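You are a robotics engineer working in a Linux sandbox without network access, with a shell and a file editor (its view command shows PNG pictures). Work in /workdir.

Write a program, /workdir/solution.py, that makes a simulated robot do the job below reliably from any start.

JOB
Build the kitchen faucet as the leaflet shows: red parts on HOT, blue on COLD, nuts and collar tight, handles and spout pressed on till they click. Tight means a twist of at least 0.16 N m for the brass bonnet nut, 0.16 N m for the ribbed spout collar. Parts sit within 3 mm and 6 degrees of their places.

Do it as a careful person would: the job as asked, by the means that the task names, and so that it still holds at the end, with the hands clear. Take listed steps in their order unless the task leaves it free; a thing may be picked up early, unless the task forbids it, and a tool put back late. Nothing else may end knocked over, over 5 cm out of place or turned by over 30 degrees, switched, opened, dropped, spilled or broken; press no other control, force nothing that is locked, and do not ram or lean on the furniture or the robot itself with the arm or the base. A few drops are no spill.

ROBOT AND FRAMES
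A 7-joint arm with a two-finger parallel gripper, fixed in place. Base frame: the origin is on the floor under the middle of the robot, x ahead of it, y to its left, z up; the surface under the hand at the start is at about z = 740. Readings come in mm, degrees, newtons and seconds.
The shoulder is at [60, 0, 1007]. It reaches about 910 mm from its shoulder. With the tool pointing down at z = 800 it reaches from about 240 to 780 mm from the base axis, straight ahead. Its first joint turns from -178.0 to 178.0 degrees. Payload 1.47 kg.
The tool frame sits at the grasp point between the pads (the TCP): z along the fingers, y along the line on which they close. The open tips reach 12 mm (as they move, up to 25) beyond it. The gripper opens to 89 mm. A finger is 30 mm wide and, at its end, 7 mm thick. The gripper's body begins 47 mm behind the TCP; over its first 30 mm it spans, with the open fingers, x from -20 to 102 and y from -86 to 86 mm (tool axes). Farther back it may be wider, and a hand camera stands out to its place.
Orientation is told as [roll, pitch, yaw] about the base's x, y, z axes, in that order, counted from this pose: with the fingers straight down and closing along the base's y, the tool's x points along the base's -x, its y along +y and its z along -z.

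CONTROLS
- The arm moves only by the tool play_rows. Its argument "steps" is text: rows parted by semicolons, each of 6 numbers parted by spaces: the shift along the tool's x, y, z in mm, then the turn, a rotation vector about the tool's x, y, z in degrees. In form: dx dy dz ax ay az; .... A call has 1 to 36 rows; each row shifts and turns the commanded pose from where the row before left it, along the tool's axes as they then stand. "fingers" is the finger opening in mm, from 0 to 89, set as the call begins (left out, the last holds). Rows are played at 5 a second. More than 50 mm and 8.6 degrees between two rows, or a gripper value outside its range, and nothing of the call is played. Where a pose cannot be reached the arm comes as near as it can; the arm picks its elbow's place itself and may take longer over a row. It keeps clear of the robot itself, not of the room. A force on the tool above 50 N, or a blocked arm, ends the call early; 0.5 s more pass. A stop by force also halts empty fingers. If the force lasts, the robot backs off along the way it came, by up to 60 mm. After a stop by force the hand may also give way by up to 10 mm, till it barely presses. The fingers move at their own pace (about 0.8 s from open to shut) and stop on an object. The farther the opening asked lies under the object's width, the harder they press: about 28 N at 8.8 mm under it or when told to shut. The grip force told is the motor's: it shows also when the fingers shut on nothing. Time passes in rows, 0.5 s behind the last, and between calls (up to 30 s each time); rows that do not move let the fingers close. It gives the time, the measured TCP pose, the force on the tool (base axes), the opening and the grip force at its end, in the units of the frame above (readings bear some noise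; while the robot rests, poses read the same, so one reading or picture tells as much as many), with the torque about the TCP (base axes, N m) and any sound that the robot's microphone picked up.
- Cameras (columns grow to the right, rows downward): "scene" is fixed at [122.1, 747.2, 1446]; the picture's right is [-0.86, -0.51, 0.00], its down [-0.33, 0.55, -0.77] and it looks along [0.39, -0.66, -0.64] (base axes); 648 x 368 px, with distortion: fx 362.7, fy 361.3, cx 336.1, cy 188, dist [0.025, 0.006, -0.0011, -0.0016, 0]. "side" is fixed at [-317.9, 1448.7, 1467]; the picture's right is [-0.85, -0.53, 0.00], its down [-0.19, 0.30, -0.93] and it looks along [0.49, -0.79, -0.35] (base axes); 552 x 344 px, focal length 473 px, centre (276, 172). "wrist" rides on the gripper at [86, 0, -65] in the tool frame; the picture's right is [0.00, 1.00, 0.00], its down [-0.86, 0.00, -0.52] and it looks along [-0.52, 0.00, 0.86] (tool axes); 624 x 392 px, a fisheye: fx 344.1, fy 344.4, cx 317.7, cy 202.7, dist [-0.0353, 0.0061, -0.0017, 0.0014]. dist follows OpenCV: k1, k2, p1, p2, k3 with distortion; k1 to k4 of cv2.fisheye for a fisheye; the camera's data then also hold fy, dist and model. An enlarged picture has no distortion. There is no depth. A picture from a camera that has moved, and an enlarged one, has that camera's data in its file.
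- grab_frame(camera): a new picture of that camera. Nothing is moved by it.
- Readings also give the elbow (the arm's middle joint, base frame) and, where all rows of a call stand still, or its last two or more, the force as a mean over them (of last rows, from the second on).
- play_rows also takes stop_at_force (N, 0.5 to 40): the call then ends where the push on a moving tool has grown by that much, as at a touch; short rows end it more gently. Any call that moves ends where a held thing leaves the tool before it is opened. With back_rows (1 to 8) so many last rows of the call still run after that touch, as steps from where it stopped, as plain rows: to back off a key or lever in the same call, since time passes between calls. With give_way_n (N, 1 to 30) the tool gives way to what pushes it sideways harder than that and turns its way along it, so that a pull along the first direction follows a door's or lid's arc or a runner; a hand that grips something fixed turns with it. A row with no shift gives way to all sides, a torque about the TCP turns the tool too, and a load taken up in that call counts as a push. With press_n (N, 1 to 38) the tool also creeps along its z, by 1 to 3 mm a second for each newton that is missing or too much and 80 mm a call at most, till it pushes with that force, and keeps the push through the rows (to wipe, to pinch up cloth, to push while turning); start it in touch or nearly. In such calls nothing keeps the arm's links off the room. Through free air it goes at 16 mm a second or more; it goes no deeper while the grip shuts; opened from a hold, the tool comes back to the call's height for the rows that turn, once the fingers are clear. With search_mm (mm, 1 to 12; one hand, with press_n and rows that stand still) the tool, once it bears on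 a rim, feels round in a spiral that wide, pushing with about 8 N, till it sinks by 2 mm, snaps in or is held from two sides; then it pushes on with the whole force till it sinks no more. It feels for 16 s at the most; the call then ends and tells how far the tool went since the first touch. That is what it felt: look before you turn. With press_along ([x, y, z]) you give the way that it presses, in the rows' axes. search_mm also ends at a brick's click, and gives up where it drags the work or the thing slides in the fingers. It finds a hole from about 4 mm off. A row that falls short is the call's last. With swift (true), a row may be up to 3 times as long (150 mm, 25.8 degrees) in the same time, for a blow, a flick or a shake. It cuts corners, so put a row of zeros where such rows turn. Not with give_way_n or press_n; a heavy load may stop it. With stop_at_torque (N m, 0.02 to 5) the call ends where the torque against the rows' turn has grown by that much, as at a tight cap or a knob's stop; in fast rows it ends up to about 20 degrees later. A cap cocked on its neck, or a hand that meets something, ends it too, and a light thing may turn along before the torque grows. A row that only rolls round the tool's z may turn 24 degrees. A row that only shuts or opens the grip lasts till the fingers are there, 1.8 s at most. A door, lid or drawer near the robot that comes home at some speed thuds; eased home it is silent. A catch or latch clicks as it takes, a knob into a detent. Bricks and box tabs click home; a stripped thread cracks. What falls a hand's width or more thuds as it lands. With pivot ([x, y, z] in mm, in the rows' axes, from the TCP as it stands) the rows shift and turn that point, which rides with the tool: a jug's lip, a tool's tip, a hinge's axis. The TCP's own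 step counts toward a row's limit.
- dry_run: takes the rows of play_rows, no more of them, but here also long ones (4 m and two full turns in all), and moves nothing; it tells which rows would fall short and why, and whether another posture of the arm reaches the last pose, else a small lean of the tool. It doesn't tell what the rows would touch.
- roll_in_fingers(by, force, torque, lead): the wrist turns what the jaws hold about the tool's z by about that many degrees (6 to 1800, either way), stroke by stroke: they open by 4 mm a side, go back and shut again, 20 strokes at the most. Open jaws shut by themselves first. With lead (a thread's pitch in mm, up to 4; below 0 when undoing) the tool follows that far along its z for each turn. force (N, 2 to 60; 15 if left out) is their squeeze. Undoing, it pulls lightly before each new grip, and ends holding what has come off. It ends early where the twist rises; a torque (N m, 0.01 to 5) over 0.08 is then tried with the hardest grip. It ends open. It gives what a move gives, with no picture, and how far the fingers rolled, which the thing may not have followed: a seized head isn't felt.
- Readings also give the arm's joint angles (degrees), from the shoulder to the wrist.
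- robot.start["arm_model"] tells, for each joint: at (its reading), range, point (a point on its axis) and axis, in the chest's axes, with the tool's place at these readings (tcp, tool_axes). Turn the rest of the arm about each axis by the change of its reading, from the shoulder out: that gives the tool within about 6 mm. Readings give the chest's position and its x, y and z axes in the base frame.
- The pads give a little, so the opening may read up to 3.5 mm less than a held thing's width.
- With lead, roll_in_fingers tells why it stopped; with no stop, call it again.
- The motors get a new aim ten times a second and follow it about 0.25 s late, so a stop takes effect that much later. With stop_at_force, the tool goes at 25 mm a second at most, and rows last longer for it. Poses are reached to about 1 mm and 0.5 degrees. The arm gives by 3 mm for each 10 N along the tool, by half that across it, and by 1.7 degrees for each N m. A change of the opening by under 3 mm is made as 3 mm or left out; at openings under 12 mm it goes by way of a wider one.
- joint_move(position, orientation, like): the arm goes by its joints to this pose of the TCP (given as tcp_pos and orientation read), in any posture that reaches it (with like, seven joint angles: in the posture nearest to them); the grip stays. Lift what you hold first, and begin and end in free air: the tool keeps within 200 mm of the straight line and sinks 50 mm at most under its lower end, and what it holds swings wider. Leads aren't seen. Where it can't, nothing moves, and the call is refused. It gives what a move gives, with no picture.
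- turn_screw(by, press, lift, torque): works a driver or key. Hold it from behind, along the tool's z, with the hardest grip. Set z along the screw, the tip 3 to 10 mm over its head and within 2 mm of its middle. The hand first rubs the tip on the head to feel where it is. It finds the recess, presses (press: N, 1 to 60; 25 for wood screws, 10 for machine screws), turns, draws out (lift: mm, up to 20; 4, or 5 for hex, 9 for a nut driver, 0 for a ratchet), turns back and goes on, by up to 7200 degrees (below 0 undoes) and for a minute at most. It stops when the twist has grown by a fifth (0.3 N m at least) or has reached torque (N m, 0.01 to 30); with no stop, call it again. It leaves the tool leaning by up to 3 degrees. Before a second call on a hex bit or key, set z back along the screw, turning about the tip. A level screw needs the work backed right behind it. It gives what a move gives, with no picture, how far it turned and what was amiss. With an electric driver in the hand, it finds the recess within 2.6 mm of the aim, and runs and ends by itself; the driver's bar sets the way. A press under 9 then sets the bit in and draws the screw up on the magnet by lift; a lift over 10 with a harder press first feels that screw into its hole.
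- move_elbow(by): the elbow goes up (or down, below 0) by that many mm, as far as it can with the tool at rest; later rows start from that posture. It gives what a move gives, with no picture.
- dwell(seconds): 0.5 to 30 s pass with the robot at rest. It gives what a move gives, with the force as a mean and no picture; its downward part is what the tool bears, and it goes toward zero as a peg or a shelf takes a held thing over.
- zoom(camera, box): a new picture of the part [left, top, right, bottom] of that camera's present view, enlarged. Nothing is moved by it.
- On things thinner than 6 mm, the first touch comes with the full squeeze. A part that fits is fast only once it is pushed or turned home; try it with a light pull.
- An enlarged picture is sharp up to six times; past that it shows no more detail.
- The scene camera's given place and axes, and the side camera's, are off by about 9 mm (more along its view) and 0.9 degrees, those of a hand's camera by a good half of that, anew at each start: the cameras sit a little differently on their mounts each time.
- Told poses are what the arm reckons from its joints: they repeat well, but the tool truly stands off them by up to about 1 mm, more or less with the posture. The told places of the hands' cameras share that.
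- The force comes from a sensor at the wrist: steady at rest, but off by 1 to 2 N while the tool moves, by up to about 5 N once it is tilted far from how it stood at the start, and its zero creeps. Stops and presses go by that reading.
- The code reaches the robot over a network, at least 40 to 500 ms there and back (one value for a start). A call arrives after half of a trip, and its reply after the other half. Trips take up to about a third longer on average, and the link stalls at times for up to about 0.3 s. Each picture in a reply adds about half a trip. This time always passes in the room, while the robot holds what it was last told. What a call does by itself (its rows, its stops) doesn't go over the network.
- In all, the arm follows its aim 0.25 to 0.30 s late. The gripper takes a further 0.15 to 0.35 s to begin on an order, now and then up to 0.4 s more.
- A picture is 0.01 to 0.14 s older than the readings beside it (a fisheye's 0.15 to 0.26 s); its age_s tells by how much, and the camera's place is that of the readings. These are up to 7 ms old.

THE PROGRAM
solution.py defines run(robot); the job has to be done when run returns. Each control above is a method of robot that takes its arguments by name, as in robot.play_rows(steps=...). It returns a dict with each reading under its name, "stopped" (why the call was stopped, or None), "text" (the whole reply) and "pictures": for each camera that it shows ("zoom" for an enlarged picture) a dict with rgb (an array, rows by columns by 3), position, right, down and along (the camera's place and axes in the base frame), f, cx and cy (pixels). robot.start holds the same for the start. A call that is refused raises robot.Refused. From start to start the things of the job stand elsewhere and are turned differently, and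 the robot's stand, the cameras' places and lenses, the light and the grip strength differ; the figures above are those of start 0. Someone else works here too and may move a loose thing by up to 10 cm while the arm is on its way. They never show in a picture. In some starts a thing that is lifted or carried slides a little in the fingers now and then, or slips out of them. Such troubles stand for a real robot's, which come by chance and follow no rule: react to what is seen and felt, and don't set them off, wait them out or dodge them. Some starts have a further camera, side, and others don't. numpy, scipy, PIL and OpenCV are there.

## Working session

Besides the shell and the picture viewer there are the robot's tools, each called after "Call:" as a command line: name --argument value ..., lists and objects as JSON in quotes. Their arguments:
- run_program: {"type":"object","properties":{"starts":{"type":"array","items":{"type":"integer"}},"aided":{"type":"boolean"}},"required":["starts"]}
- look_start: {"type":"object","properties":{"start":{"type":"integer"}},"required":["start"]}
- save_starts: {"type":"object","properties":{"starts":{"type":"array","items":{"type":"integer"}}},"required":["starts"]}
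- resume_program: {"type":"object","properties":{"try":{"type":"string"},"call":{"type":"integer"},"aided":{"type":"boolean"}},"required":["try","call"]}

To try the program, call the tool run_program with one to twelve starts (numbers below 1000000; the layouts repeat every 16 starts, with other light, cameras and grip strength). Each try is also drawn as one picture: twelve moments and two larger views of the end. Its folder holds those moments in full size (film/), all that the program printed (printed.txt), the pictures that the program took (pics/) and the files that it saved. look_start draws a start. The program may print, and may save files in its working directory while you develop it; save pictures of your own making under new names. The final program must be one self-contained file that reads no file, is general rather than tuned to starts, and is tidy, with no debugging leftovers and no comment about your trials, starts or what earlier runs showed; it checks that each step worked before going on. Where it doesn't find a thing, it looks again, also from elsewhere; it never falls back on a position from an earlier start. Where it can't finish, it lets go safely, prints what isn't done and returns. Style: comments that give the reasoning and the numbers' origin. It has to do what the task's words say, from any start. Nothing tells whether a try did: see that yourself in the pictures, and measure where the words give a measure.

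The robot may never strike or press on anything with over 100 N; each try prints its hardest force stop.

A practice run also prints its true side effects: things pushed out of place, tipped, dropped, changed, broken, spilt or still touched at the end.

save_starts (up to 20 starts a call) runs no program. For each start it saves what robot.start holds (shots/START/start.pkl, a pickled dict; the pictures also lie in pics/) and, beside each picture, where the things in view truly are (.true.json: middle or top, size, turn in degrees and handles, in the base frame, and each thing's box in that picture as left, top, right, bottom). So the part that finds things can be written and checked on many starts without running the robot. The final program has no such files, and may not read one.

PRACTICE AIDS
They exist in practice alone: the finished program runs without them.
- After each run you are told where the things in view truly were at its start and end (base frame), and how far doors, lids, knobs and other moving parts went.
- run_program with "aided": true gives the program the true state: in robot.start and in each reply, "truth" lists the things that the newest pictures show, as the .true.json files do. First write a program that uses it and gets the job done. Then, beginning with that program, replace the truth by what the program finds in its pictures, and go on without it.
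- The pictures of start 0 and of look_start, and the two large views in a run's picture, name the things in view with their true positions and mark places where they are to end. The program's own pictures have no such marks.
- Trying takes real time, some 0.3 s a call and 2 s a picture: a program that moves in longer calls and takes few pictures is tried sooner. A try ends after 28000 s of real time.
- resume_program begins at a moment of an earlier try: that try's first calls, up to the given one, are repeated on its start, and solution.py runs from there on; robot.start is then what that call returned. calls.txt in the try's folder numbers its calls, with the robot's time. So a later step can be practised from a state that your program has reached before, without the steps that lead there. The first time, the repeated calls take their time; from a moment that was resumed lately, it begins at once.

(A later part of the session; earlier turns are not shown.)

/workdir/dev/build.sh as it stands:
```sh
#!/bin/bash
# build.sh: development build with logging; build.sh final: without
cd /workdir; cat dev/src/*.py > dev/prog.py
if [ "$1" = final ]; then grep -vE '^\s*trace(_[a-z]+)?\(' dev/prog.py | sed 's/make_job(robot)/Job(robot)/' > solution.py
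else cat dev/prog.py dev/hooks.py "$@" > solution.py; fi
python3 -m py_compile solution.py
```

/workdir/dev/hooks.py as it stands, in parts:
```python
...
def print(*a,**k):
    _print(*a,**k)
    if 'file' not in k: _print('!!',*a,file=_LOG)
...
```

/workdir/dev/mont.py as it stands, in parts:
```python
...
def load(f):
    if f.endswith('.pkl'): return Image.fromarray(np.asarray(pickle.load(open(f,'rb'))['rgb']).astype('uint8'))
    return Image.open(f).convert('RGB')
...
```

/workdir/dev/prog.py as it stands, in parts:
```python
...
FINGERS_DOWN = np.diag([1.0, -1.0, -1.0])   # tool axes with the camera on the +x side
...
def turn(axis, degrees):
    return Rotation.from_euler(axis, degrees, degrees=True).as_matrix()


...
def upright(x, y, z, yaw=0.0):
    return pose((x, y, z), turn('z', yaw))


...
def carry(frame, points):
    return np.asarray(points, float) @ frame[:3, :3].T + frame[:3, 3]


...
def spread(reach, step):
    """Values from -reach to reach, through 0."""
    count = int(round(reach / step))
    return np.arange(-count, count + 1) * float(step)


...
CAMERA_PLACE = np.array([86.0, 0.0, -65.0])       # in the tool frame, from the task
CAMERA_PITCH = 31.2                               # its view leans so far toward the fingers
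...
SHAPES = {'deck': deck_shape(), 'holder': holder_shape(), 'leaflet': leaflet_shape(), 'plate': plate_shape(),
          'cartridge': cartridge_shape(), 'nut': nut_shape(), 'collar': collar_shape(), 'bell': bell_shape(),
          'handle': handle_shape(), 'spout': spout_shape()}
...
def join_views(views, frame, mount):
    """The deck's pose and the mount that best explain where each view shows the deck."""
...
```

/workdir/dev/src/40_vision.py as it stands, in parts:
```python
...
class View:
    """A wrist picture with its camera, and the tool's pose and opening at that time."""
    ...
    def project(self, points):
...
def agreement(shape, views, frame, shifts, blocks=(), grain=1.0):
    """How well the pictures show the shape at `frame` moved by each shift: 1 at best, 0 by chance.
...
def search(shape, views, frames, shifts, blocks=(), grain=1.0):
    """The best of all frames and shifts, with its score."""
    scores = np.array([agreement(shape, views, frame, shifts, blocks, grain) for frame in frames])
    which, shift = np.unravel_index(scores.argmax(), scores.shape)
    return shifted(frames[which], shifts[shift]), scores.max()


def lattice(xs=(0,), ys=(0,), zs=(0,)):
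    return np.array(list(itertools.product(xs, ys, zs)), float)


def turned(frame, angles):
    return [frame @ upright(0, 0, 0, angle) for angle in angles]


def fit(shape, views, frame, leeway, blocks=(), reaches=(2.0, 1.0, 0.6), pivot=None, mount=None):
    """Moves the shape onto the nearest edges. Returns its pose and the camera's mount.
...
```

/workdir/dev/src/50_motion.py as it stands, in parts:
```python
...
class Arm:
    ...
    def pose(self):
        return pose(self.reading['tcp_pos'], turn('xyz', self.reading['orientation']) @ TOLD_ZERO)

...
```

Call:
run_program --starts '[100,101,102,103,104,105,106,107,108,109,110,111]' --aided false

```text
start 100: the program ran to its end; ended at 1442 s after 851 calls; force stops 0; side effects: none; picture: runs/044_start100/film.png
truly, at the start (base frame, mm): chrome deck plate middle [192.0, 367.0, 746.0], turned -22.0 degrees; red valve cartridge middle [514.0, 415.0, 771.0], turned -47.0 degrees; chrome bell cover middle [58.0, 486.0, 758.0], turned -18.0 degrees; blue valve cartridge middle [364.0, 273.0, 771.0], turned 60.0 degrees; chrome bell cover middle [117.0, 655.0, 758.0], turned -55.0 degrees; brass bonnet nut middle [205.0, 734.0, 747.0], turned 37.0 degrees; brass bonnet nut middle [316.0, 572.0, 747.0], turned -49.0 degrees; red cross handle middle [293.0, 201.0, 756.0], turned 87.0 degrees; blue cross handle middle [467.0, 179.0, 756.0], turned 83.0 degrees; ribbed spout collar middle [42.0, 575.0, 755.0], turned 128.0 degrees; gooseneck spout middle [517.0, 275.0, 847.0], turned 45.0 degrees; faucet leaflet middle [500.0, 640.0, 873.0], turned -42.0 degrees
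truly, at the end (base frame, mm): chrome deck plate middle [297.0, 452.0, 826.0], turned -45.0 degrees; red valve cartridge middle [225.0, 524.0, 859.0], turned -17.0 degrees; chrome bell cover middle [369.0, 381.0, 850.0], turned -47.0 degrees; blue valve cartridge middle [369.0, 381.0, 859.0], turned 1.0 degrees; chrome bell cover middle [225.0, 525.0, 850.0], turned -54.0 degrees; brass bonnet nut middle [369.0, 381.0, 853.0], turned 16.0 degrees; red cross handle middle [290.0, 175.0, 756.0], turned 125.0 degrees; blue cross handle middle [467.0, 179.0, 756.0], turned 83.0 degrees; ribbed spout collar middle [297.0, 453.0, 848.0], turned 99.0 degrees; gooseneck spout middle [306.0, 119.0, 749.0], turned -134.0 degrees
spout: it does not go on; trying again
spout: it does not go on; trying again
spout: the fingers stopped at 6.3 mm, which is not the spout; trying again
could not build: not found: spout
not done: spout, red handle, blue handle

start 101: the program ran to its end; ended at 1124 s after 838 calls; force stops 0; side effects: none; picture: runs/044_start101/film.png
truly, at the start (base frame, mm): chrome deck plate middle [215.0, 293.0, 746.0], turned 133.0 degrees; red valve cartridge middle [409.0, 233.0, 771.0], turned 27.0 degrees; chrome bell cover middle [270.0, 669.0, 758.0], turned -164.0 degrees; blue valve cartridge middle [277.0, 361.0, 771.0], turned 104.0 degrees; chrome bell cover middle [167.0, 479.0, 758.0], turned -39.0 degrees; brass bonnet nut middle [62.0, 492.0, 747.0], turned 146.0 degrees; brass bonnet nut middle [104.0, 429.0, 747.0], turned -41.0 degrees; red cross handle middle [446.0, 38.0, 756.0], turned -21.0 degrees; blue cross handle middle [588.0, 104.0, 756.0], turned 122.0 degrees; ribbed spout collar middle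 [111.0, 528.0, 755.0], turned 127.0 degrees; gooseneck spout middle [624.0, 169.0, 847.0], turned 45.0 degrees; steel panel cover middle [-23.0, 638.0, 764.0], turned -45.0 degrees
truly, at the end (base frame, mm): chrome deck plate middle [403.0, 347.0, 826.0], turned 135.0 degrees; red valve cartridge middle [331.0, 418.0, 859.0], turned 27.0 degrees; chrome bell cover middle [475.0, 275.0, 850.0], turned 166.0 degrees; blue valve cartridge middle [475.0, 275.0, 859.0], turned -77.0 degrees; chrome bell cover middle [331.0, 418.0, 850.0], turned -69.0 degrees; brass bonnet nut middle [475.0, 275.0, 853.0], turned 18.0 degrees; brass bonnet nut middle [331.0, 418.0, 852.0], turned -108.0 degrees; red cross handle middle [331.0, 418.0, 887.0], turned 45.0 degrees; blue cross handle middle [475.0, 275.0, 887.0], turned 135.0 degrees; ribbed spout collar middle [403.0, 347.0, 848.0], turned 97.0 degrees; gooseneck spout middle [365.0, 309.0, 936.0], turned -45.0 degrees
the faucet is built

start 102: the program ran to its end; ended at 1442 s after 922 calls; force stops 0; side effects: none; picture: runs/044_start102/film.png
truly, at the start (base frame, mm): chrome deck plate middle [293.0, 425.0, 746.0], turned -18.0 degrees; red valve cartridge middle [410.0, 243.0, 771.0], turned 175.0 degrees; chrome bell cover middle [37.0, 588.0, 758.0], turned -64.0 degrees; blue valve cartridge middle [536.0, 473.0, 771.0], turned 70.0 degrees; chrome bell cover middle [194.0, 637.0, 758.0], turned -102.0 degrees; brass bonnet nut middle [135.0, 561.0, 747.0], turned 178.0 degrees; brass bonnet nut middle [184.0, 796.0, 747.0], turned -156.0 degrees; red cross handle middle [564.0, 239.0, 756.0], turned 175.0 degrees; blue cross handle middle [650.0, 414.0, 756.0], turned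 108.0 degrees; ribbed spout collar middle [357.0, 650.0, 755.0], turned -82.0 degrees; gooseneck spout middle [624.0, 310.0, 847.0], turned 45.0 degrees
truly, at the end (base frame, mm): chrome deck plate middle [403.0, 488.0, 826.0], turned 135.0 degrees; red valve cartridge middle [331.0, 559.0, 859.0], turned -154.0 degrees; chrome bell cover middle [474.0, 415.0, 850.0], turned -124.0 degrees; chrome bell cover middle [331.0, 560.0, 850.0], turned -131.0 degrees; brass bonnet nut middle [475.0, 416.0, 852.0], turned 130.0 degrees; brass bonnet nut middle [331.0, 560.0, 852.0], turned 128.0 degrees; red cross handle middle [331.0, 560.0, 887.0], turned -45.0 degrees; blue cross handle middle [475.0, 416.0, 887.0], turned 135.0 degrees; ribbed spout collar middle [403.0, 488.0, 848.0], turned -82.0 degrees; gooseneck spout middle [365.0, 450.0, 936.0], turned -45.0 degrees
nut: the nut is not where it was; trying again
the faucet is built

start 103: the program ran to its end; ended at 1273 s after 859 calls; force stops 0; side effects: none; picture: runs/044_start103/film.png
truly, at the start (base frame, mm): chrome deck plate middle [439.0, 2.0, 746.0], turned -91.0 degrees; red valve cartridge middle [705.0, -227.0, 771.0], turned -52.0 degrees; chrome bell cover middle [586.0, 260.0, 758.0], turned -56.0 degrees; blue valve cartridge middle [659.0, -199.0, 771.0], turned -45.0 degrees; chrome bell cover middle [449.0, 353.0, 758.0], turned -97.0 degrees; brass bonnet nut middle [429.0, 271.0, 747.0], turned 173.0 degrees; brass bonnet nut middle [481.0, 207.0, 747.0], turned -143.0 degrees; red cross handle middle [357.0, -285.0, 756.0], turned 147.0 degrees; blue cross handle middle [481.0, -253.0, 756.0], turned -8.0 degrees; ribbed spout collar middle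 [620.0, 35.0, 755.0], turned -47.0 degrees; gooseneck spout middle [560.0, -272.0, 847.0], turned 0.0 degrees
truly, at the end (base frame, mm): chrome deck plate middle [531.0, 10.0, 826.0], turned -90.0 degrees; red valve cartridge middle [530.0, 111.0, 859.0], turned -22.0 degrees; chrome bell cover middle [529.0, 111.0, 850.0], turned -92.0 degrees; blue valve cartridge middle [530.0, -92.0, 859.0], turned -46.0 degrees; chrome bell cover middle [530.0, -92.0, 850.0], turned -158.0 degrees; brass bonnet nut middle [530.0, -92.0, 853.0], turned 150.0 degrees; brass bonnet nut middle [530.0, 111.0, 853.0], turned 153.0 degrees; red cross handle middle [530.0, 111.0, 887.0], turned -90.0 degrees; blue cross handle middle [530.0, -92.0, 887.0], turned 90.0 degrees; ribbed spout collar middle [530.0, 10.0, 848.0], turned -47.0 degrees; gooseneck spout middle [475.0, 11.0, 936.0], turned -91.0 degrees
bell: the bell slipped out of the fingers; trying again
the faucet is built

start 104: the program ran to its end; ended at 1202 s after 837 calls; force stops 0; side effects: none; picture: runs/044_start104/film.png
truly, at the start (base frame, mm): chrome deck plate middle [277.0, 360.0, 746.0], turned -46.0 degrees; red valve cartridge middle [521.0, 227.0, 771.0], turned -147.0 degrees; chrome bell cover middle [246.0, 505.0, 758.0], turned 150.0 degrees; blue valve cartridge middle [472.0, 240.0, 771.0], turned -60.0 degrees; chrome bell cover middle [228.0, 641.0, 758.0], turned -149.0 degrees; brass bonnet nut middle [128.0, 466.0, 747.0], turned 119.0 degrees; brass bonnet nut middle [419.0, 664.0, 747.0], turned -32.0 degrees; red cross handle middle [520.0, 29.0, 756.0], turned -147.0 degrees; blue cross handle middle [608.0, 155.0, 756.0], turned 99.0 degrees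; ribbed spout collar middle [357.0, 610.0, 755.0], turned 24.0 degrees; gooseneck spout middle [659.0, 204.0, 847.0], turned 45.0 degrees; steel panel cover middle [13.0, 673.0, 764.0], turned -45.0 degrees
truly, at the end (base frame, mm): chrome deck plate middle [439.0, 382.0, 826.0], turned -45.0 degrees; red valve cartridge middle [366.0, 454.0, 859.0], turned -57.0 degrees; chrome bell cover middle [511.0, 311.0, 850.0], turned 95.0 degrees; blue valve cartridge middle [510.0, 310.0, 859.0], turned -60.0 degrees; chrome bell cover middle [366.0, 453.0, 850.0], turned -179.0 degrees; brass bonnet nut middle [510.0, 310.0, 853.0], turned 79.0 degrees; brass bonnet nut middle [366.0, 454.0, 852.0], turned -45.0 degrees; red cross handle middle [366.0, 454.0, 887.0], turned -45.0 degrees; blue cross handle middle [510.0, 310.0, 887.0], turned 135.0 degrees; ribbed spout collar middle [438.0, 382.0, 848.0], turned -4.0 degrees; gooseneck spout middle [400.0, 344.0, 936.0], turned -45.0 degrees
nut: the nut slipped out of the fingers; trying again
the faucet is built

start 105: the program ran to its end; ended at 1676 s after 920 calls; force stops 0; side effects: none; picture: runs/044_start105/film.png
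truly, at the start (base frame, mm): chrome deck plate middle [283.0, 378.0, 746.0], turned -35.0 degrees; red valve cartridge middle [331.0, 217.0, 771.0], turned -160.0 degrees; chrome bell cover middle [200.0, 617.0, 758.0], turned 135.0 degrees; blue valve cartridge middle [452.0, 107.0, 771.0], turned -156.0 degrees; chrome bell cover middle [151.0, 691.0, 758.0], turned -1.0 degrees; brass bonnet nut middle [143.0, 582.0, 747.0], turned -38.0 degrees; brass bonnet nut middle [484.0, 477.0, 747.0], turned -169.0 degrees; red cross handle middle [497.0, 160.0, 756.0], turned -81.0 degrees; blue cross handle middle [644.0, 330.0, 756.0], turned 6.0 degrees; ribbed spout collar middle [315.0, 632.0, 755.0], turned -108.0 degrees; gooseneck spout middle [588.0, 275.0, 847.0], turned 45.0 degrees
truly, at the end (base frame, mm): chrome deck plate middle [368.0, 452.0, 826.0], turned -45.0 degrees; red valve cartridge middle [296.0, 524.0, 859.0], turned -131.0 degrees; chrome bell cover middle [296.0, 525.0, 850.0], turned 105.0 degrees; blue valve cartridge middle [440.0, 381.0, 859.0], turned -126.0 degrees; chrome bell cover middle [439.0, 380.0, 850.0], turned 24.0 degrees; brass bonnet nut middle [296.0, 524.0, 853.0], turned -14.0 degrees; red cross handle middle [296.0, 524.0, 887.0], turned -45.0 degrees; blue cross handle middle [439.0, 381.0, 887.0], turned 45.0 degrees; ribbed spout collar middle [368.0, 453.0, 848.0], turned -108.0 degrees; gooseneck spout middle [330.0, 414.0, 936.0], turned -44.0 degrees
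nut: the nut slipped out of the fingers; trying again
nut: the nut is not where it was; trying again
bell: the bell slipped out of the fingers; trying again
the faucet is built

start 106: the program ran to its end; ended at 1109 s after 768 calls; force stops 0; side effects: none; picture: runs/044_start106/film.png
truly, at the start (base frame, mm): chrome deck plate middle [455.0, 124.0, 746.0], turned -24.0 degrees; red valve cartridge middle [755.0, 114.0, 771.0], turned -104.0 degrees; chrome bell cover middle [449.0, 421.0, 758.0], turned -166.0 degrees; blue valve cartridge middle [750.0, -68.0, 771.0], turned 166.0 degrees; chrome bell cover middle [256.0, 308.0, 758.0], turned 93.0 degrees; brass bonnet nut middle [308.0, 243.0, 747.0], turned 175.0 degrees; brass bonnet nut middle [562.0, 327.0, 747.0], turned 101.0 degrees; red cross handle middle [691.0, -123.0, 756.0], turned 19.0 degrees; blue cross handle middle [605.0, 12.0, 756.0], turned -12.0 degrees; ribbed spout collar middle [398.0, 366.0, 755.0], turned 52.0 degrees; gooseneck spout middle [800.0, -8.0, 847.0], turned 45.0 degrees
truly, at the end (base frame, mm): chrome deck plate middle [580.0, 170.0, 826.0], turned -45.0 degrees; chrome bell cover middle [508.0, 242.0, 850.0], turned 160.0 degrees; blue valve cartridge middle [652.0, 98.0, 859.0], turned -170.0 degrees; chrome bell cover middle [651.0, 98.0, 850.0], turned 32.0 degrees; brass bonnet nut middle [508.0, 242.0, 852.0], turned 105.0 degrees; brass bonnet nut middle [652.0, 98.0, 852.0], turned -37.0 degrees; red cross handle middle [508.0, 242.0, 887.0], turned 45.0 degrees; blue cross handle middle [652.0, 98.0, 887.0], turned 134.0 degrees; ribbed spout collar middle [580.0, 170.0, 848.0], turned 24.0 degrees; gooseneck spout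 middle [542.0, 132.0, 936.0], turned -45.0 degrees
blue cartridge: the blue cartridge slid in the fingers; trying again
the faucet is built

start 107: the program ran to its end; ended at 1150 s after 829 calls; force stops 0; side effects: none; picture: runs/044_start107/film.png
truly, at the start (base frame, mm): chrome deck plate middle [415.0, 186.0, 746.0], turned -91.0 degrees; red valve cartridge middle [515.0, -146.0, 771.0], turned -110.0 degrees; chrome bell cover middle [363.0, 388.0, 758.0], turned 148.0 degrees; blue valve cartridge middle [694.0, -133.0, 771.0], turned -164.0 degrees; chrome bell cover middle [603.0, 523.0, 758.0], turned 9.0 degrees; brass bonnet nut middle [635.0, 443.0, 747.0], turned -43.0 degrees; brass bonnet nut middle [391.0, 462.0, 747.0], turned -104.0 degrees; red cross handle middle [347.0, -141.0, 756.0], turned -161.0 degrees; blue cross handle middle [357.0, -10.0, 756.0], turned -125.0 degrees; ribbed spout collar middle [566.0, 395.0, 755.0], turned 140.0 degrees; gooseneck spout middle [560.0, -122.0, 847.0], turned 0.0 degrees
truly, at the end (base frame, mm): chrome deck plate middle [530.0, 159.0, 826.0], turned -90.0 degrees; chrome bell cover middle [531.0, 262.0, 850.0], turned 118.0 degrees; chrome bell cover middle [530.0, 59.0, 850.0], turned -21.0 degrees; brass bonnet nut middle [530.0, 261.0, 853.0], turned -58.0 degrees; brass bonnet nut middle [530.0, 58.0, 852.0], turned 157.0 degrees; red cross handle middle [530.0, 261.0, 887.0], turned -90.0 degrees; blue cross handle middle [530.0, 58.0, 887.0], turned 0.0 degrees; ribbed spout collar middle [530.0, 160.0, 848.0], turned 109.0 degrees; gooseneck spout middle [476.0, 160.0, 936.0], turned -90.0 degrees
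the faucet is built

start 108: the program ran to its end; ended at 1177 s after 885 calls; force stops 0; side effects: none; picture: runs/044_start108/film.png
truly, at the start (base frame, mm): chrome deck plate middle [315.0, 346.0, 746.0], turned 139.0 degrees; red valve cartridge middle [657.0, 455.0, 771.0], turned -115.0 degrees; chrome bell cover middle [111.0, 565.0, 758.0], turned -169.0 degrees; blue valve cartridge middle [385.0, 191.0, 771.0], turned -179.0 degrees; chrome bell cover middle [216.0, 743.0, 758.0], turned 107.0 degrees; brass bonnet nut middle [163.0, 472.0, 747.0], turned 128.0 degrees; brass bonnet nut middle [174.0, 632.0, 747.0], turned -139.0 degrees; red cross handle middle [449.0, 162.0, 756.0], turned -60.0 degrees; blue cross handle middle [541.0, 228.0, 756.0], turned -52.0 degrees; ribbed spout collar middle [54.0, 617.0, 755.0], turned -81.0 degrees; gooseneck spout middle [588.0, 275.0, 847.0], turned 45.0 degrees
truly, at the end (base frame, mm): chrome deck plate middle [367.0, 454.0, 826.0], turned 135.0 degrees; red valve cartridge middle [296.0, 525.0, 859.0], turned -86.0 degrees; chrome bell cover middle [440.0, 382.0, 850.0], turned 162.0 degrees; blue valve cartridge middle [440.0, 381.0, 859.0], turned -178.0 degrees; chrome bell cover middle [297.0, 525.0, 850.0], turned 107.0 degrees; brass bonnet nut middle [439.0, 381.0, 853.0], turned 16.0 degrees; brass bonnet nut middle [296.0, 524.0, 852.0], turned -173.0 degrees; red cross handle middle [296.0, 524.0, 887.0], turned -135.0 degrees; blue cross handle middle [439.0, 381.0, 887.0], turned 45.0 degrees; ribbed spout collar middle [368.0, 453.0, 848.0], turned -110.0 degrees; gooseneck spout middle [329.0, 414.0, 936.0], turned -45.0 degrees
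the faucet is built

start 109: the program ran to its end; ended at 1134 s after 807 calls; force stops 0; side effects: none; picture: runs/044_start109/film.png
truly, at the start (base frame, mm): chrome deck plate middle [509.0, 40.0, 746.0], turned -117.0 degrees; red valve cartridge middle [426.0, -117.0, 771.0], turned 117.0 degrees; chrome bell cover middle [702.0, 442.0, 758.0], turned 143.0 degrees; blue valve cartridge middle [722.0, -166.0, 771.0], turned 69.0 degrees; chrome bell cover middle [470.0, 265.0, 758.0], turned -42.0 degrees; brass bonnet nut middle [554.0, 388.0, 747.0], turned -31.0 degrees; brass bonnet nut middle [544.0, 212.0, 747.0], turned 85.0 degrees; red cross handle middle [486.0, -235.0, 756.0], turned -90.0 degrees; blue cross handle middle [591.0, -227.0, 756.0], turned 28.0 degrees; ribbed spout collar middle [620.0, 306.0, 755.0], turned 57.0 degrees; gooseneck spout middle [660.0, -222.0, 847.0], turned 0.0 degrees
truly, at the end (base frame, mm): chrome deck plate middle [631.0, 60.0, 826.0], turned -90.0 degrees; red valve cartridge middle [630.0, 161.0, 859.0], turned 146.0 degrees; chrome bell cover middle [630.0, 161.0, 850.0], turned 113.0 degrees; blue valve cartridge middle [630.0, -42.0, 859.0], turned 9.0 degrees; chrome bell cover middle [629.0, -42.0, 850.0], turned -71.0 degrees; brass bonnet nut middle [630.0, 161.0, 852.0], turned -60.0 degrees; brass bonnet nut middle [630.0, -42.0, 853.0], turned -89.0 degrees; red cross handle middle [630.0, 161.0, 887.0], turned 0.0 degrees; blue cross handle middle [630.0, -42.0, 887.0], turned 90.0 degrees; ribbed spout collar middle [630.0, 60.0, 848.0], turned 27.0 degrees; gooseneck spout middle [576.0, 60.0, 936.0], turned -90.0 degrees
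the faucet is built

start 110: the program ran to its end; ended at 1533 s after 1043 calls; force stops 0; side effects: none; picture: runs/044_start110/film.png
truly, at the start (base frame, mm): chrome deck plate middle [448.0, 312.0, 746.0], turned 133.0 degrees; red valve cartridge middle [687.0, 141.0, 771.0], turned -4.0 degrees; chrome bell cover middle [233.0, 471.0, 758.0], turned 168.0 degrees; blue valve cartridge middle [449.0, 216.0, 771.0], turned 174.0 degrees; chrome bell cover middle [163.0, 539.0, 758.0], turned 119.0 degrees; brass bonnet nut middle [298.0, 339.0, 747.0], turned 167.0 degrees; brass bonnet nut middle [276.0, 641.0, 747.0], turned 132.0 degrees; red cross handle middle [565.0, 121.0, 756.0], turned -78.0 degrees; blue cross handle middle [786.0, 347.0, 756.0], turned 21.0 degrees; ribbed spout collar middle [309.0, 501.0, 755.0], turned -68.0 degrees; gooseneck spout middle [694.0, 239.0, 847.0], turned 45.0 degrees
truly, at the end (base frame, mm): chrome deck plate middle [474.0, 417.0, 826.0], turned -45.0 degrees; red valve cartridge middle [402.0, 489.0, 859.0], turned 27.0 degrees; chrome bell cover middle [546.0, 346.0, 850.0], turned 153.0 degrees; blue valve cartridge middle [546.0, 345.0, 859.0], turned 174.0 degrees; chrome bell cover middle [401.0, 488.0, 850.0], turned 80.0 degrees; brass bonnet nut middle [402.0, 489.0, 852.0], turned -114.0 degrees; brass bonnet nut middle [546.0, 345.0, 852.0], turned 22.0 degrees; red cross handle middle [402.0, 489.0, 887.0], turned -135.0 degrees; blue cross handle middle [546.0, 345.0, 887.0], turned 45.0 degrees; ribbed spout collar middle [474.0, 417.0, 848.0], turned -151.0 degrees; gooseneck spout middle [436.0, 379.0, 936.0], turned -44.0 degrees
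nut: the nut is not where it was; trying again
bell: the bell slid in the fingers; trying again
bell: the bell slipped out of the fingers; trying again
the faucet is built

start 111: the program ran to its end; ended at 1780 s after 998 calls; force stops 0; side effects: none; picture: runs/044_start111/film.png
truly, at the start (base frame, mm): chrome deck plate middle [487.0, -44.0, 746.0], turned -85.0 degrees; red valve cartridge middle [496.0, -212.0, 771.0], turned 99.0 degrees; chrome bell cover middle [454.0, 301.0, 758.0], turned -70.0 degrees; blue valve cartridge middle [417.0, -131.0, 771.0], turned 46.0 degrees; chrome bell cover middle [446.0, 207.0, 758.0], turned 128.0 degrees; brass bonnet nut middle [589.0, 215.0, 747.0], turned 67.0 degrees; brass bonnet nut middle [538.0, 280.0, 747.0], turned -1.0 degrees; red cross handle middle [676.0, -326.0, 756.0], turned 165.0 degrees; blue cross handle middle [536.0, -388.0, 756.0], turned 49.0 degrees; ribbed spout collar middle [671.0, 88.0, 755.0], turned -71.0 degrees; gooseneck spout middle [610.0, -322.0, 847.0], turned 0.0 degrees
truly, at the end (base frame, mm): chrome deck plate middle [580.0, -40.0, 826.0], turned 90.0 degrees; red valve cartridge middle [580.0, 61.0, 859.0], turned -142.0 degrees; chrome bell cover middle [581.0, -142.0, 850.0], turned -130.0 degrees; blue valve cartridge middle [580.0, -142.0, 859.0], turned 45.0 degrees; chrome bell cover middle [580.0, 62.0, 850.0], turned -120.0 degrees; brass bonnet nut middle [580.0, 61.0, 852.0], turned -3.0 degrees; brass bonnet nut middle [580.0, -142.0, 853.0], turned 4.0 degrees; red cross handle middle [580.0, 61.0, 887.0], turned -91.0 degrees; blue cross handle middle [580.0, -142.0, 887.0], turned 0.0 degrees; ribbed spout collar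 middle [580.0, -40.0, 848.0], turned -64.0 degrees; gooseneck spout middle [526.0, -40.0, 936.0], turned -90.0 degrees
nut: the nut slipped out of the fingers; trying again
nut: the nut is not where it was; trying again
bell: the bell slipped out of the fingers; trying again
the faucet is built
```

```bash
cd /workdir && cp solution.py dev/final_044.py && cp -r dev/src /tmp/src_044; ls runs/044_start100 runs/044_start100/film; ls runs/044_start100/pics | tail -50 | grep png | tr '\n' ' '; wc -l runs/044_start100/calls.txt; head -c 600 runs/044_start100/calls.txt
```

```text
runs/044_start100:
calls.txt
film
film.png
pics
printed.txt
solution.py

runs/044_start100/film:
00_0s.png
01_36s.png
02_93s.png
03_175s.png
04_243s.png
05_340s.png
06_521s.png
07_723s.png
08_893s.png
09_1048s.png
10_1297s.png
11_1442s.png
786_zoom.png 793_wrist.png 799_wrist.png 807_wrist.png 816_wrist.png 819_zoom.png 830_zoom.png 834_wrist.png 838_wrist.png 842_wrist.png 845_wrist.png 848_wrist.png 851_wrist.png 855_wrist.png 858_wrist.png 864_wrist.png 871_wrist.png 878_wrist.png 881_wrist.png 884_wrist.png 888_wrist.png 895_wrist.png 898_wrist.png 905_wrist.png 908_wrist.png 851 runs/044_start100/calls.txt
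1 1.7 s play_rows
2 5.1 s joint_move
3 8.2 s play_rows
4 9.2 s move_elbow
5 10.5 s dwell
6 10.7 s grab_frame
7 16.4 s play_rows
8 17.7 s dwell
9 18.0 s zoom
10 20.0 s dwell
11 20.2 s grab_frame
12 21.5 s play_rows
13 23.2 s play_rows
14 24.2 s play_rows
15 25.4 s dwell
16 25.7 s zoom
17 29.4 s play_rows
18 30.6 s dwell
19 30.9 s zoom
20 32.8 s dwell
21 33.1 s grab_frame
22 36.0 s play_rows
23 37.2 s dwell
24 37.5 s zoom
25 42.4 s play_rows
26 43.5 s move_elbow
27 44.8 s dwell
28 45.0 s zoom
29 47.0 s dwell
30 47.2 s grab_frame
31 50.2 s play_rows
32 51.4 s move_elbow
33 52.7 s dwell
34 53.0 s 
```

View /workdir/runs/044_start100/film.png

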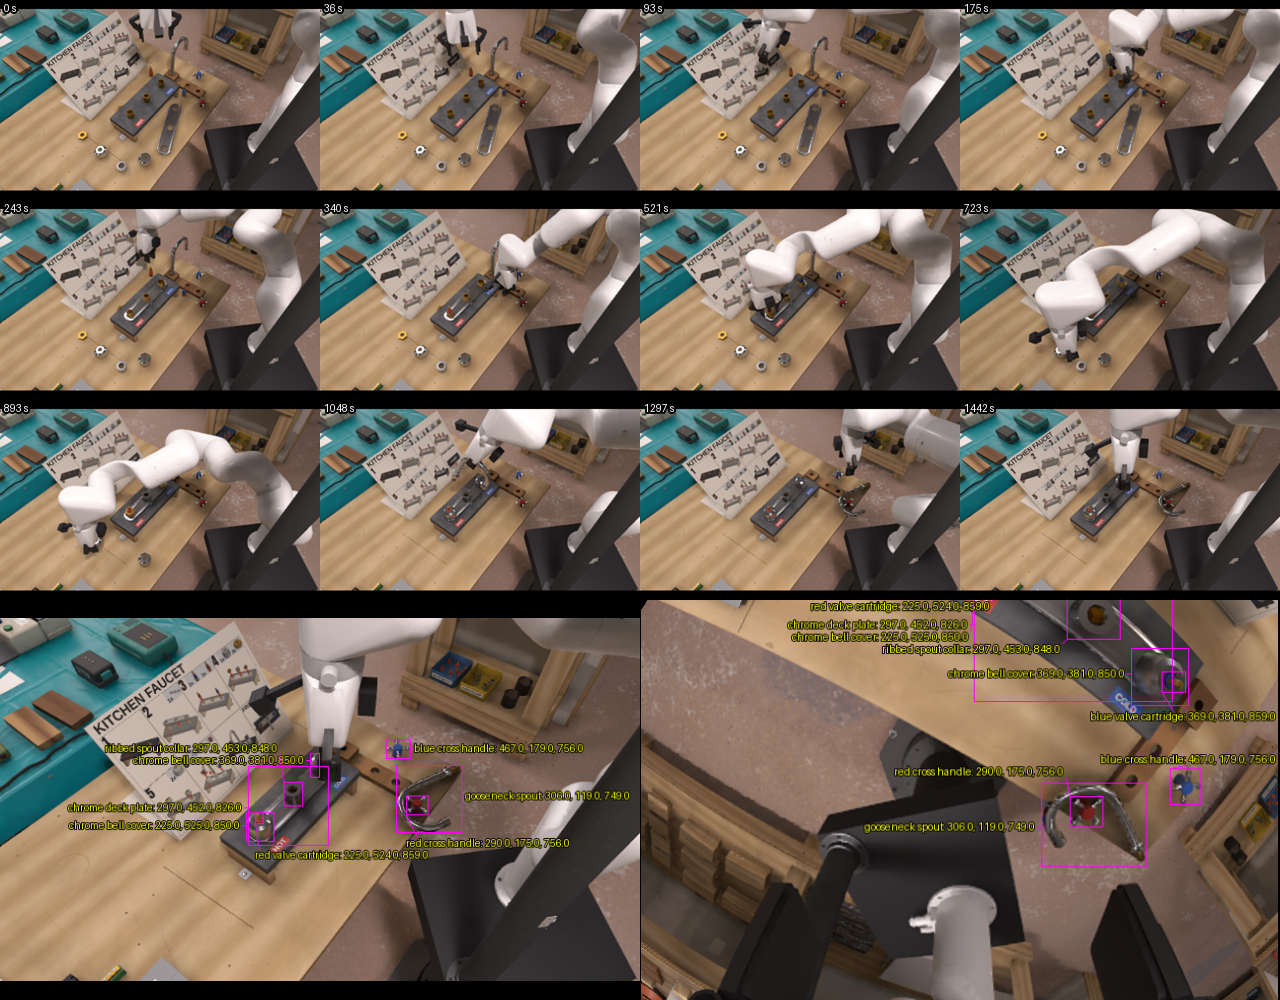

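```bash
cd /workdir/runs/044_start100 && cat ../../dev/mont.py; ls pics | grep png | sort -n | tail -62 | head -42 | tr '\n' ' '; echo; grep -nE 'zoom|grab' calls.txt | tail -62 | head -42 | cut -d: -f2 | tr '\n' ';'; cat pics/786_zoom.json | head -c 900
```

```text
import sys,pickle,numpy as np
from PIL import Image,ImageDraw
def load(f):
    if f.endswith('.pkl'): return Image.fromarray(np.asarray(pickle.load(open(f,'rb'))['rgb']).astype('uint8'))
    return Image.open(f).convert('RGB')
def mont(ims,cols,w,out,labels=None,rot=0):
    ims=[(load(i) if isinstance(i,str) else (Image.fromarray(i) if isinstance(i,np.ndarray) else i)) for i in ims]
    ims=[i.rotate(rot).resize((w,int(i.size[1]*w/i.size[0])),Image.LANCZOS) for i in ims]
    h=max(i.size[1] for i in ims); rows=(len(ims)+cols-1)//cols
    M=Image.new('RGB',(w*cols,h*rows))
    for k,i in enumerate(ims):
        if labels: ImageDraw.Draw(i).text((3,3),str(labels[k]),fill=(255,255,0),stroke_width=1,stroke_fill=(0,0,0))
        M.paste(i,((k%cols)*w,(k//cols)*h))
    M.save(out)
if __name__=='__main__':
    cols,w,rot=map(int,sys.argv[1:4]); fs=sys.argv[4:]
    mont(fs,cols,w,'/tmp/a.png',[f.split('/')[-1] for f in fs],rot)
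431_zoom.png 452_zoom.png 496_zoom.png 503_wrist.png 505_zoom.png 508_zoom.png 513_zoom.png 518_zoom.png 539_zoom.png 590_zoom.png 595_wrist.png 597_zoom.png 600_zoom.png 607_zoom.png 612_zoom.png 632_zoom.png 637_zoom.png 640_zoom.png 646_zoom.png 651_zoom.png 663_zoom.png 666_wrist.png 668_zoom.png 671_wrist.png 673_zoom.png 676_zoom.png 682_zoom.png 687_zoom.png 694_zoom.png 718_zoom.png 723_zoom.png 731_zoom.png 735_zoom.png 760_zoom.png 777_wrist.png 779_zoom.png 782_zoom.png 786_zoom.png 793_wrist.png 799_wrist.png 807_wrist.png 816_wrist.png 
389 612.6 s zoom;409 638.3 s zoom;451 718.2 s zoom;457 728.6 s grab_frame;459 730.4 s zoom;462 735.4 s zoom;467 745.8 s zoom;472 755.0 s zoom;492 779.9 s zoom;541 866.0 s zoom;546 875.5 s grab_frame;548 877.1 s zoom;551 882.1 s zoom;557 894.5 s zoom;562 901.2 s zoom;582 927.6 s zoom;587 934.9 s zoom;590 939.9 s zoom;595 950.4 s zoom;600 957.6 s zoom;612 976.3 s zoom;615 980.9 s grab_frame;617 982.7 s zoom;620 985.7 s grab_frame;622 987.5 s zoom;625 991.6 s zoom;630 1001.7 s zoom;635 1010.0 s zoom;642 1018.7 s zoom;666 1045.4 s zoom;670 1050.2 s zoom;678 1059.8 s zoom;682 1064.5 s zoom;707 1095.5 s zoom;723 1119.0 s grab_frame;725 1120.7 s zoom;728 1123.7 s zoom;732 1128.8 s zoom;739 1141.7 s grab_frame;745 1151.0 s grab_frame;752 1167.6 s grab_frame;761 1184.9 s grab_frame;{"position": [511.8, 280.4, 1049.9], "right": [-0.7359, -0.677, 0.013], "down": [-0.5745, 0.6344, 0.5171], "along": [-0.3583, 0.373, -0.8558], "f": 540.9, "cx": 335.4, "cy": 312.3, "age_s": 0.24}
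```

```bash
cd /workdir/runs/044_start100/pics && python3 ../../../dev/mont.py 5 310 0 666_wrist.png 668_zoom.png 673_zoom.png 676_zoom.png 682_zoom.png 687_zoom.png 694_zoom.png 718_zoom.png 723_zoom.png 731_zoom.png 735_zoom.png 760_zoom.png 777_wrist.png 779_zoom.png 782_zoom.png; sed -n '625,735p' ../calls.txt | awk '{printf "%s:%s:%s ",$1,$2,substr($4,1,4)}'
```

```text
625:991.6:zoom 626:994.5:play 627:996.5:play 628:1000.2:play 629:1001.5:dwel 630:1001.7:zoom 631:1004.3:play 632:1007.5:play 633:1008.5:play 634:1009.7:dwel 635:1010.0:zoom 636:1012.1:play 637:1014.0:play 638:1015.1:move 639:1016.0:play 640:1017.1:move 641:1018.4:dwel 642:1018.7:zoom 643:1021.0:play 644:1022.0:play 645:1023.0:play 646:1024.0:play 647:1024.9:play 648:1025.9:play 649:1026.8:play 650:1027.8:play 651:1028.8:play 652:1029.7:play 653:1030.7:play 654:1031.7:play 655:1032.6:play 656:1033.6:play 657:1034.5:play 658:1035.5:play 659:1036.7:play 660:1039.4:play 661:1040.4:play 662:1041.9:play 663:1042.9:play 664:1044.0:move 665:1045.2:dwel 666:1045.4:zoom 667:1047.5:play 668:1048.7:move 669:1049.9:dwel 670:1050.2:zoom 671:1052.2:play 672:1053.3:move 673:1054.8:play 674:1056.1:move 675:1057.1:play 676:1058.2:move 677:1059.5:dwel 678:1059.8:zoom 679:1061.8:play 680:1063.0:move 681:1064.2:dwel 682:1064.5:zoom 683:1066.8:play 684:1067.7:play 685:1068.7:play 686:1069.7:play 687:1070.6:play 688:1071.6:play 689:1072.6:play 690:1073.6:play 691:1074.5:play 692:1075.5:play 693:1076.5:play 694:1077.4:play 695:1078.4:play 696:1079.4:play 697:1082.2:play 698:1083.2:play 699:1084.8:play 700:1086.0:play 701:1087.0:move 702:1090.2:play 703:1091.4:move 704:1092.8:play 705:1094.0:move 706:1095.2:dwel 707:1095.5:zoom 708:1097.8:play 709:1098.8:play 710:1099.8:play 711:1100.8:play 712:1101.8:play 713:1102.7:play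 714:1103.7:play 715:1104.7:play 716:1107.6:play 717:1108.5:play 718:1109.5:play 719:1111.3:play 720:1115.3:play 721:1117.5:play 722:1118.8:dwel 723:1119.0:grab 724:1120.4:dwel 725:1120.7:zoom 726:1122.2:play 727:1123.5:dwel 728:1123.7:zoom 729:1125.2:play 730:1127.3:play 731:1128.6:dwel 732:1128.8:zoom 733:1131.6:play 734:1133.6:play 735:1135.8:play 
```

View /tmp/a.png

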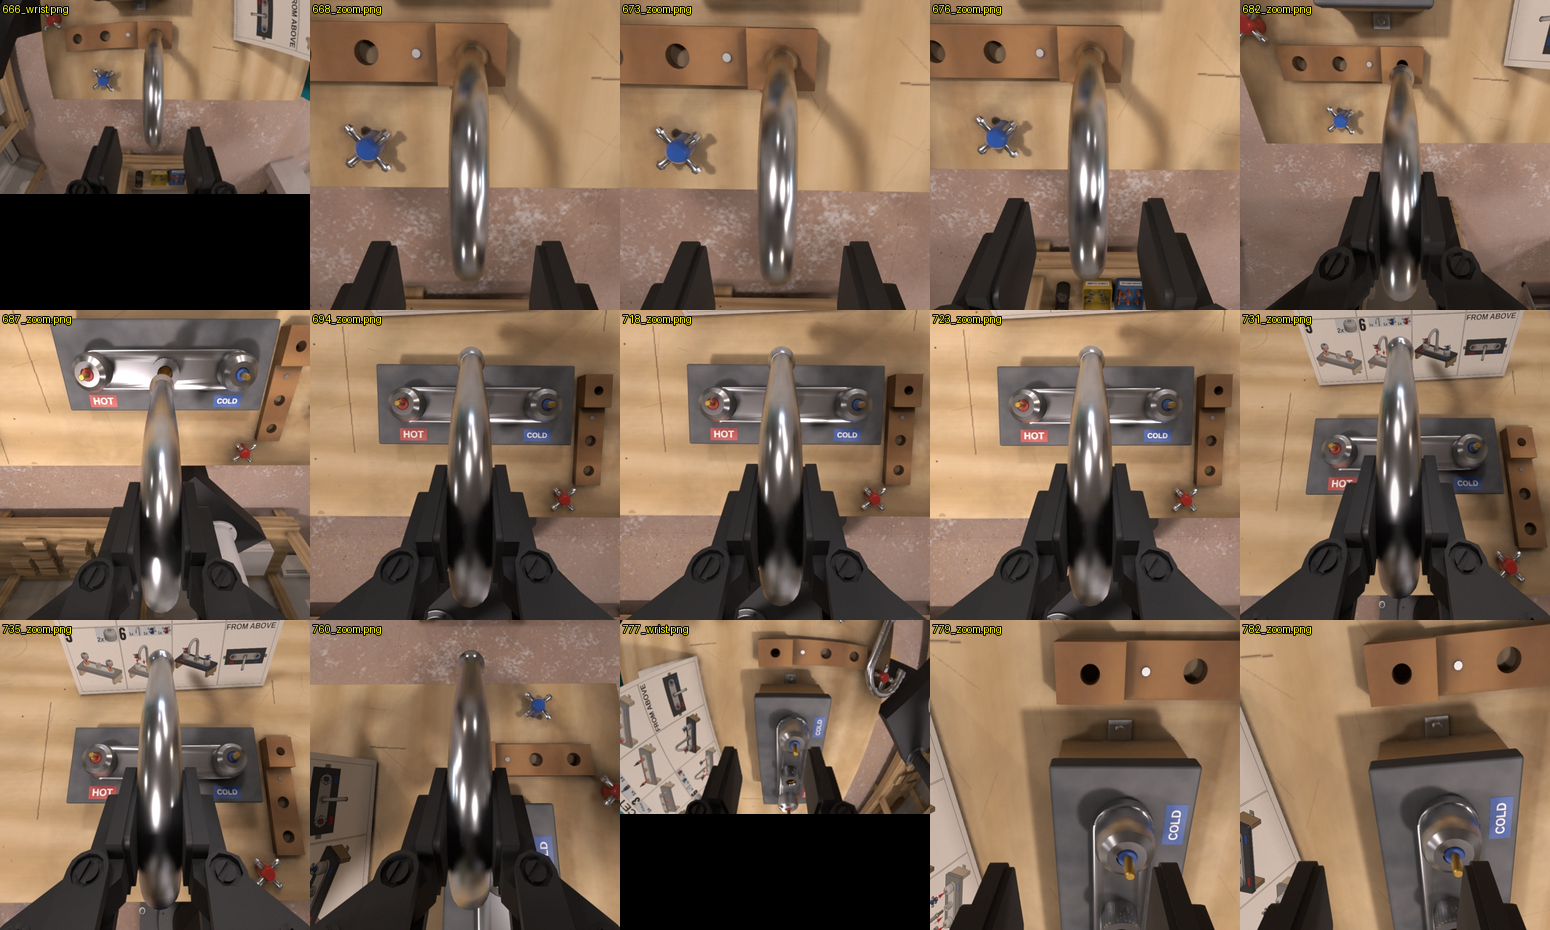

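```bash
cd /workdir/dev && ./build.sh && cat > pv.py <<'E'
# views from the pics/ folder of a final-build run
from util import *
from PIL import Image
CAM=turn('y',-CAMERA_PITCH)@np.array([[0,-1,0],[1,0,0],[0,0,1.]])
def pic_view(run,n,gap,mount=np.zeros(6)):
    f=glob.glob(f'/workdir/runs/{run}/pics/{n:03d}_*.png')[0]; d=json.load(open(f[:-4]+'.json'))
    d['rgb']=np.array(Image.open(f).convert('RGB'))
    l,_,r=np.linalg.svd(np.c_[d['right'],d['down'],d['along']]); R=l@r@CAM.T
    tool=pose(np.array(d['position'])-R@CAMERA_PLACE,R)
    v=View(d,tool,gap,mount); v.number=n; return v
E
cat > x.py <<'E'
from pv import *
run='044_start100'
print(CAM.T)
fs=sorted(glob.glob(f'../runs/{run}/pics/*_zoom.png'))[:16]
ns=[int(os.path.basename(f)[:3]) for f in fs]; print(ns)
views=[pic_view(run,n,89) for n in ns[:7]]
frame=upright(297,452.5,820,45); sh=SHAPES['deck']; mount=np.zeros(6)
for v in views:
    own,_=search(sh,[v],turned(frame,spread(2,1)),lattice(spread(16,2),spread(16,2),spread(12,4)),grain=2.5)
    own,_=fit(sh,[v],own,(5,5,8,1,1,2),reaches=(2.5,1.5,1)); v.matched=v.project(carry(own,sh.points)); print(agreement(sh,[v],own,lattice()))
frame,mount=join_views(views,frame,mount); frame,mount=fit(sh,views,frame,(20,20,20,0,0,5),reaches=(1.2,.8),mount=mount); print(frame[:3,3],mount)
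pickle.dump((frame,mount),open('/tmp/m100.pkl','wb'))
for n in (668,673,676,682,687,694,718,723,731,735,760):
    v=pic_view(run,n,16,mount); print(n,v.tool[:3,3],Rotation.from_matrix(v.tool[:3,:3]@FINGERS_DOWN).as_euler('ZYX',degrees=True),v.focal,v.centre,v.size)
E
python3 x.py; grep -h 'in hand spout' ../runs/04[13]_*/log.txt ../runs/037_*/log.txt | cut -c1-120
```

```text
[[ 0.    1.    0.  ]
 [-0.86  0.   -0.52]
 [-0.52  0.    0.86]]
[12, 20, 24, 30, 35, 42, 46, 81, 84, 89, 93, 96, 100, 103, 107, 114]
[0.92]
[0.91]
[0.91]
[0.95]
[0.96]
[0.94]
[0.94]
[294.77 453.21 821.58] [ 3.3   1.88 12.64  0.78  0.19 -0.07]
668 [ 507.34  283.18 1017.69] [135.51  -2.93  -0.31] [662. 662.] [337.  379.7] [624 624]
673 [ 506.02  285.86 1016.42] [135.94  -2.63   0.08] [654.8 654.8] [334.2 381.6] [624 624]
676 [504.15 286.03 983.15] [135.44  -2.89  -0.37] [541.8 541.8] [331.9 312.3] [624 624]
682 [ 505.5   285.64 1016.5 ] [135.46  -2.86  -0.99] [392.4 392.4] [337.7 286.5] [624 624]
687 [ 269.41  427.02 1088.89] [44.94 -0.41 -0.07] [396.3 396.3] [338.9 286.2] [624 624]
694 [ 253.37  412.12 1089.79] [ 45.48 -25.07  -0.1 ] [432.2 432.2] [338.4 246.2] [624 624]
718 [ 254.85  413.41 1089.35] [ 45.46 -24.89  -0.1 ] [430.7 430.7] [339.4 244.6] [624 624]
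723 [ 253.46  412.2  1090.07] [ 44.84 -25.78   0.09] [432.2 432.2] [338.4 243.6] [624 624]
731 [ 243.5   402.16 1089.47] [ 44.68 -48.2    0.24] [435.5 435.5] [336.3 226.8] [624 624]
735 [ 242.88  401.4  1088.89] [ 45.05 -47.45  -0.29] [432.2 432.2] [338.4 231.1] [624 624]
760 [423.72 367.45 998.46] [-45.38 -47.07   0.17] [432.2 432.2] [338.4 231.9] [624 624]
  in hand spout 85 2.27 [0.62 0.6 ] [ 1.78 -0.07 -1.85] [ 0.   -1.16  0.  ]
  in hand spout 86 2.56 [0.73 0.64] [0.05 0.12 0.1 ] [ 0.   -0.65 -0.  ]
  in hand spout 77 1.97 [0.55 0.54] [ 2.23  0.12 -0.35] [ 0.   -0.69 -0.  ]
  in hand spout 78 2.48 [0.53 0.68] [ 0.83 -0.17 -0.96] [ 0.   -1.53 -0.  ]
  in hand spout 79 2.49 [0.73 0.63] [-0.09  0.04  0.26] [-0.    0.03 -0.  ]
  in hand spout 88 2.44 [0.79 0.69] [ 1.42 -0.   -1.37] [ 0.   -0.99  0.  ]
  in hand spout 89 2.46 [0.78 0.67] [0.41 0.03 0.58] [-0.   -0.14  0.  ]
  in hand spout 82 2.39 [0.69 0.61] [ 1.72 -0.14 -1.15] [-0.   -0.62 -0.  ]
  in hand spout 83 2.36 [0.69 0.6 ] [1.04 0.16 0.88] [ 0.   -0.66  0.  ]
  in hand spout 95 1.93 [0.51 0.39] [ 1.39  0.52 -1.71] [-0.   -0.39  0.  ]
  in hand spout 96 2.35 [0.56 0.6 ] [ 0.77 -0.14  4.42] [ 0.    0.89 -0.  ]
  in hand spout 97 2.27 [0.68 0.59] [-0.24 -0.03  0.1 ] [-0.   -0.03  0.  ]
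  in hand spout 118 2.42 [0.67 0.59] [ 2.44  0.37 -2.74] [-0.   -1.29 -0.  ]
  in hand spout 119 2.27 [0.68 0.6 ] [ 0.04 -0.02  0.92] [-0.   -0.11  0.  ]
  in hand spout 95 2.17 [0.68 0.58] [ 2.51 -0.1  -0.59] [-0.   -1.05 -0.  ]
  in hand spout 96 2.45 [0.73 0.63] [ 0.47 -0.19  0.3 ] [-0.   -0.24 -0.  ]
  in hand spout 85 2.21 [0.6  0.55] [-2.24  0.   -2.82] [-0.    1.28 -0.  ]
  in hand spout 86 2.4 [0.55 0.62] [2.4  0.09 1.55] [ 0.   -3.05 -0.  ]
  in hand spout 87 2.41 [0.7  0.62] [-0.05 -0.08  0.11] [ 0.    0.15 -0.  ]
  in hand spout 83 2.46 [0.72 0.63] [ 2.96 -0.05 -0.52] [ 0.   -1.69  0.  ]
  in hand spout 84 2.54 [0.78 0.68] [-0.03  0.03 -0.34] [ 0.   -0.06 -0.  ]
  in hand spout 83 2.13 [0.55 0.48] [ 2.13  0.02 -1.43] [ 0.  -1.3  0. ]
  in hand spout 84 2.37 [0.63 0.55] [ 0.09 -0.02 -0.06] [-0.   -0.07  0.  ]
  in hand spout 185 2.25 [0.66 0.58] [ 6.66 -0.09 -0.75] [ 0.   -2.18  0.  ]
  in hand spout 268 2.19 [0.55 0.48] [ 0.37 -0.17 -1.84] [ 0.    0.31 -0.  ]
  in hand spout 181 1.94 [0.54 0.5 ] [ 0.77 -0.07 -1.41] [ 0.   -0.56 -0.  ]
  in hand spout 175 2.17 [0.65 0.62] [ 3.22 -0.41 -0.6 ] [-0.   -1.81 -0.  ]
  in hand spout 88 2.41 [0.73 0.64] [ 1.25  0.07 -1.76] [-0.   -1.19  0.  ]
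  in hand spout 89 2.45 [0.72 0.62] [ 0.4  -0.33  0.6 ] [ 0.   -0.47 -0.  ]
  in hand spout 78 2.31 [0.64 0.52] [ 2.76  0.03 -0.04] [-0.   -1.71  0.  ]
  in hand spout 79 2.52 [0.74 0.64] [ 0.18 -0.28 -0.9 ] [ 0.  -0.2 -0. ]
  in hand spout 86 2.19 [0.61 0.53] [ 3.94  0.06 -1.66] [ 0.   -0.99 -0.  ]
  in hand spout 87 2.06 [0.54 0.5 ] [-1.06 -0.17 -0.94] [-0.    0.56  0.  ]
  in hand spout 96 2.23 [0.68 0.59] [ 6.69 -0.08 -2.72] [-0.   -2.64 -0.  ]
  in hand spout 97 2.2 [0.44 0.57] [ 3.5  -0.13  4.11] [-0.    2.53 -0.  ]
  in hand spout 98 2.12 [0.65 0.57] [0.24 0.1  0.25] [-0.   -0.13  0.  ]
  in hand spout 86 2.04 [0.59 0.51] [ 1.21  0.2  -0.41] [-0.  -0.1 -0. ]
  in hand spout 87 2.28 [0.67 0.6 ] [ 0.74 -0.12  0.43] [ 0.   -0.82  0.  ]
  in hand spout 93 2.16 [0.48 0.53] [ 0.49 -0.29 -1.04] [ 0.   -1.27 -0.  ]
  in hand spout 94 2.32 [0.7  0.61] [0.18 0.01 0.14] [ 0.  -0.3  0. ]
```

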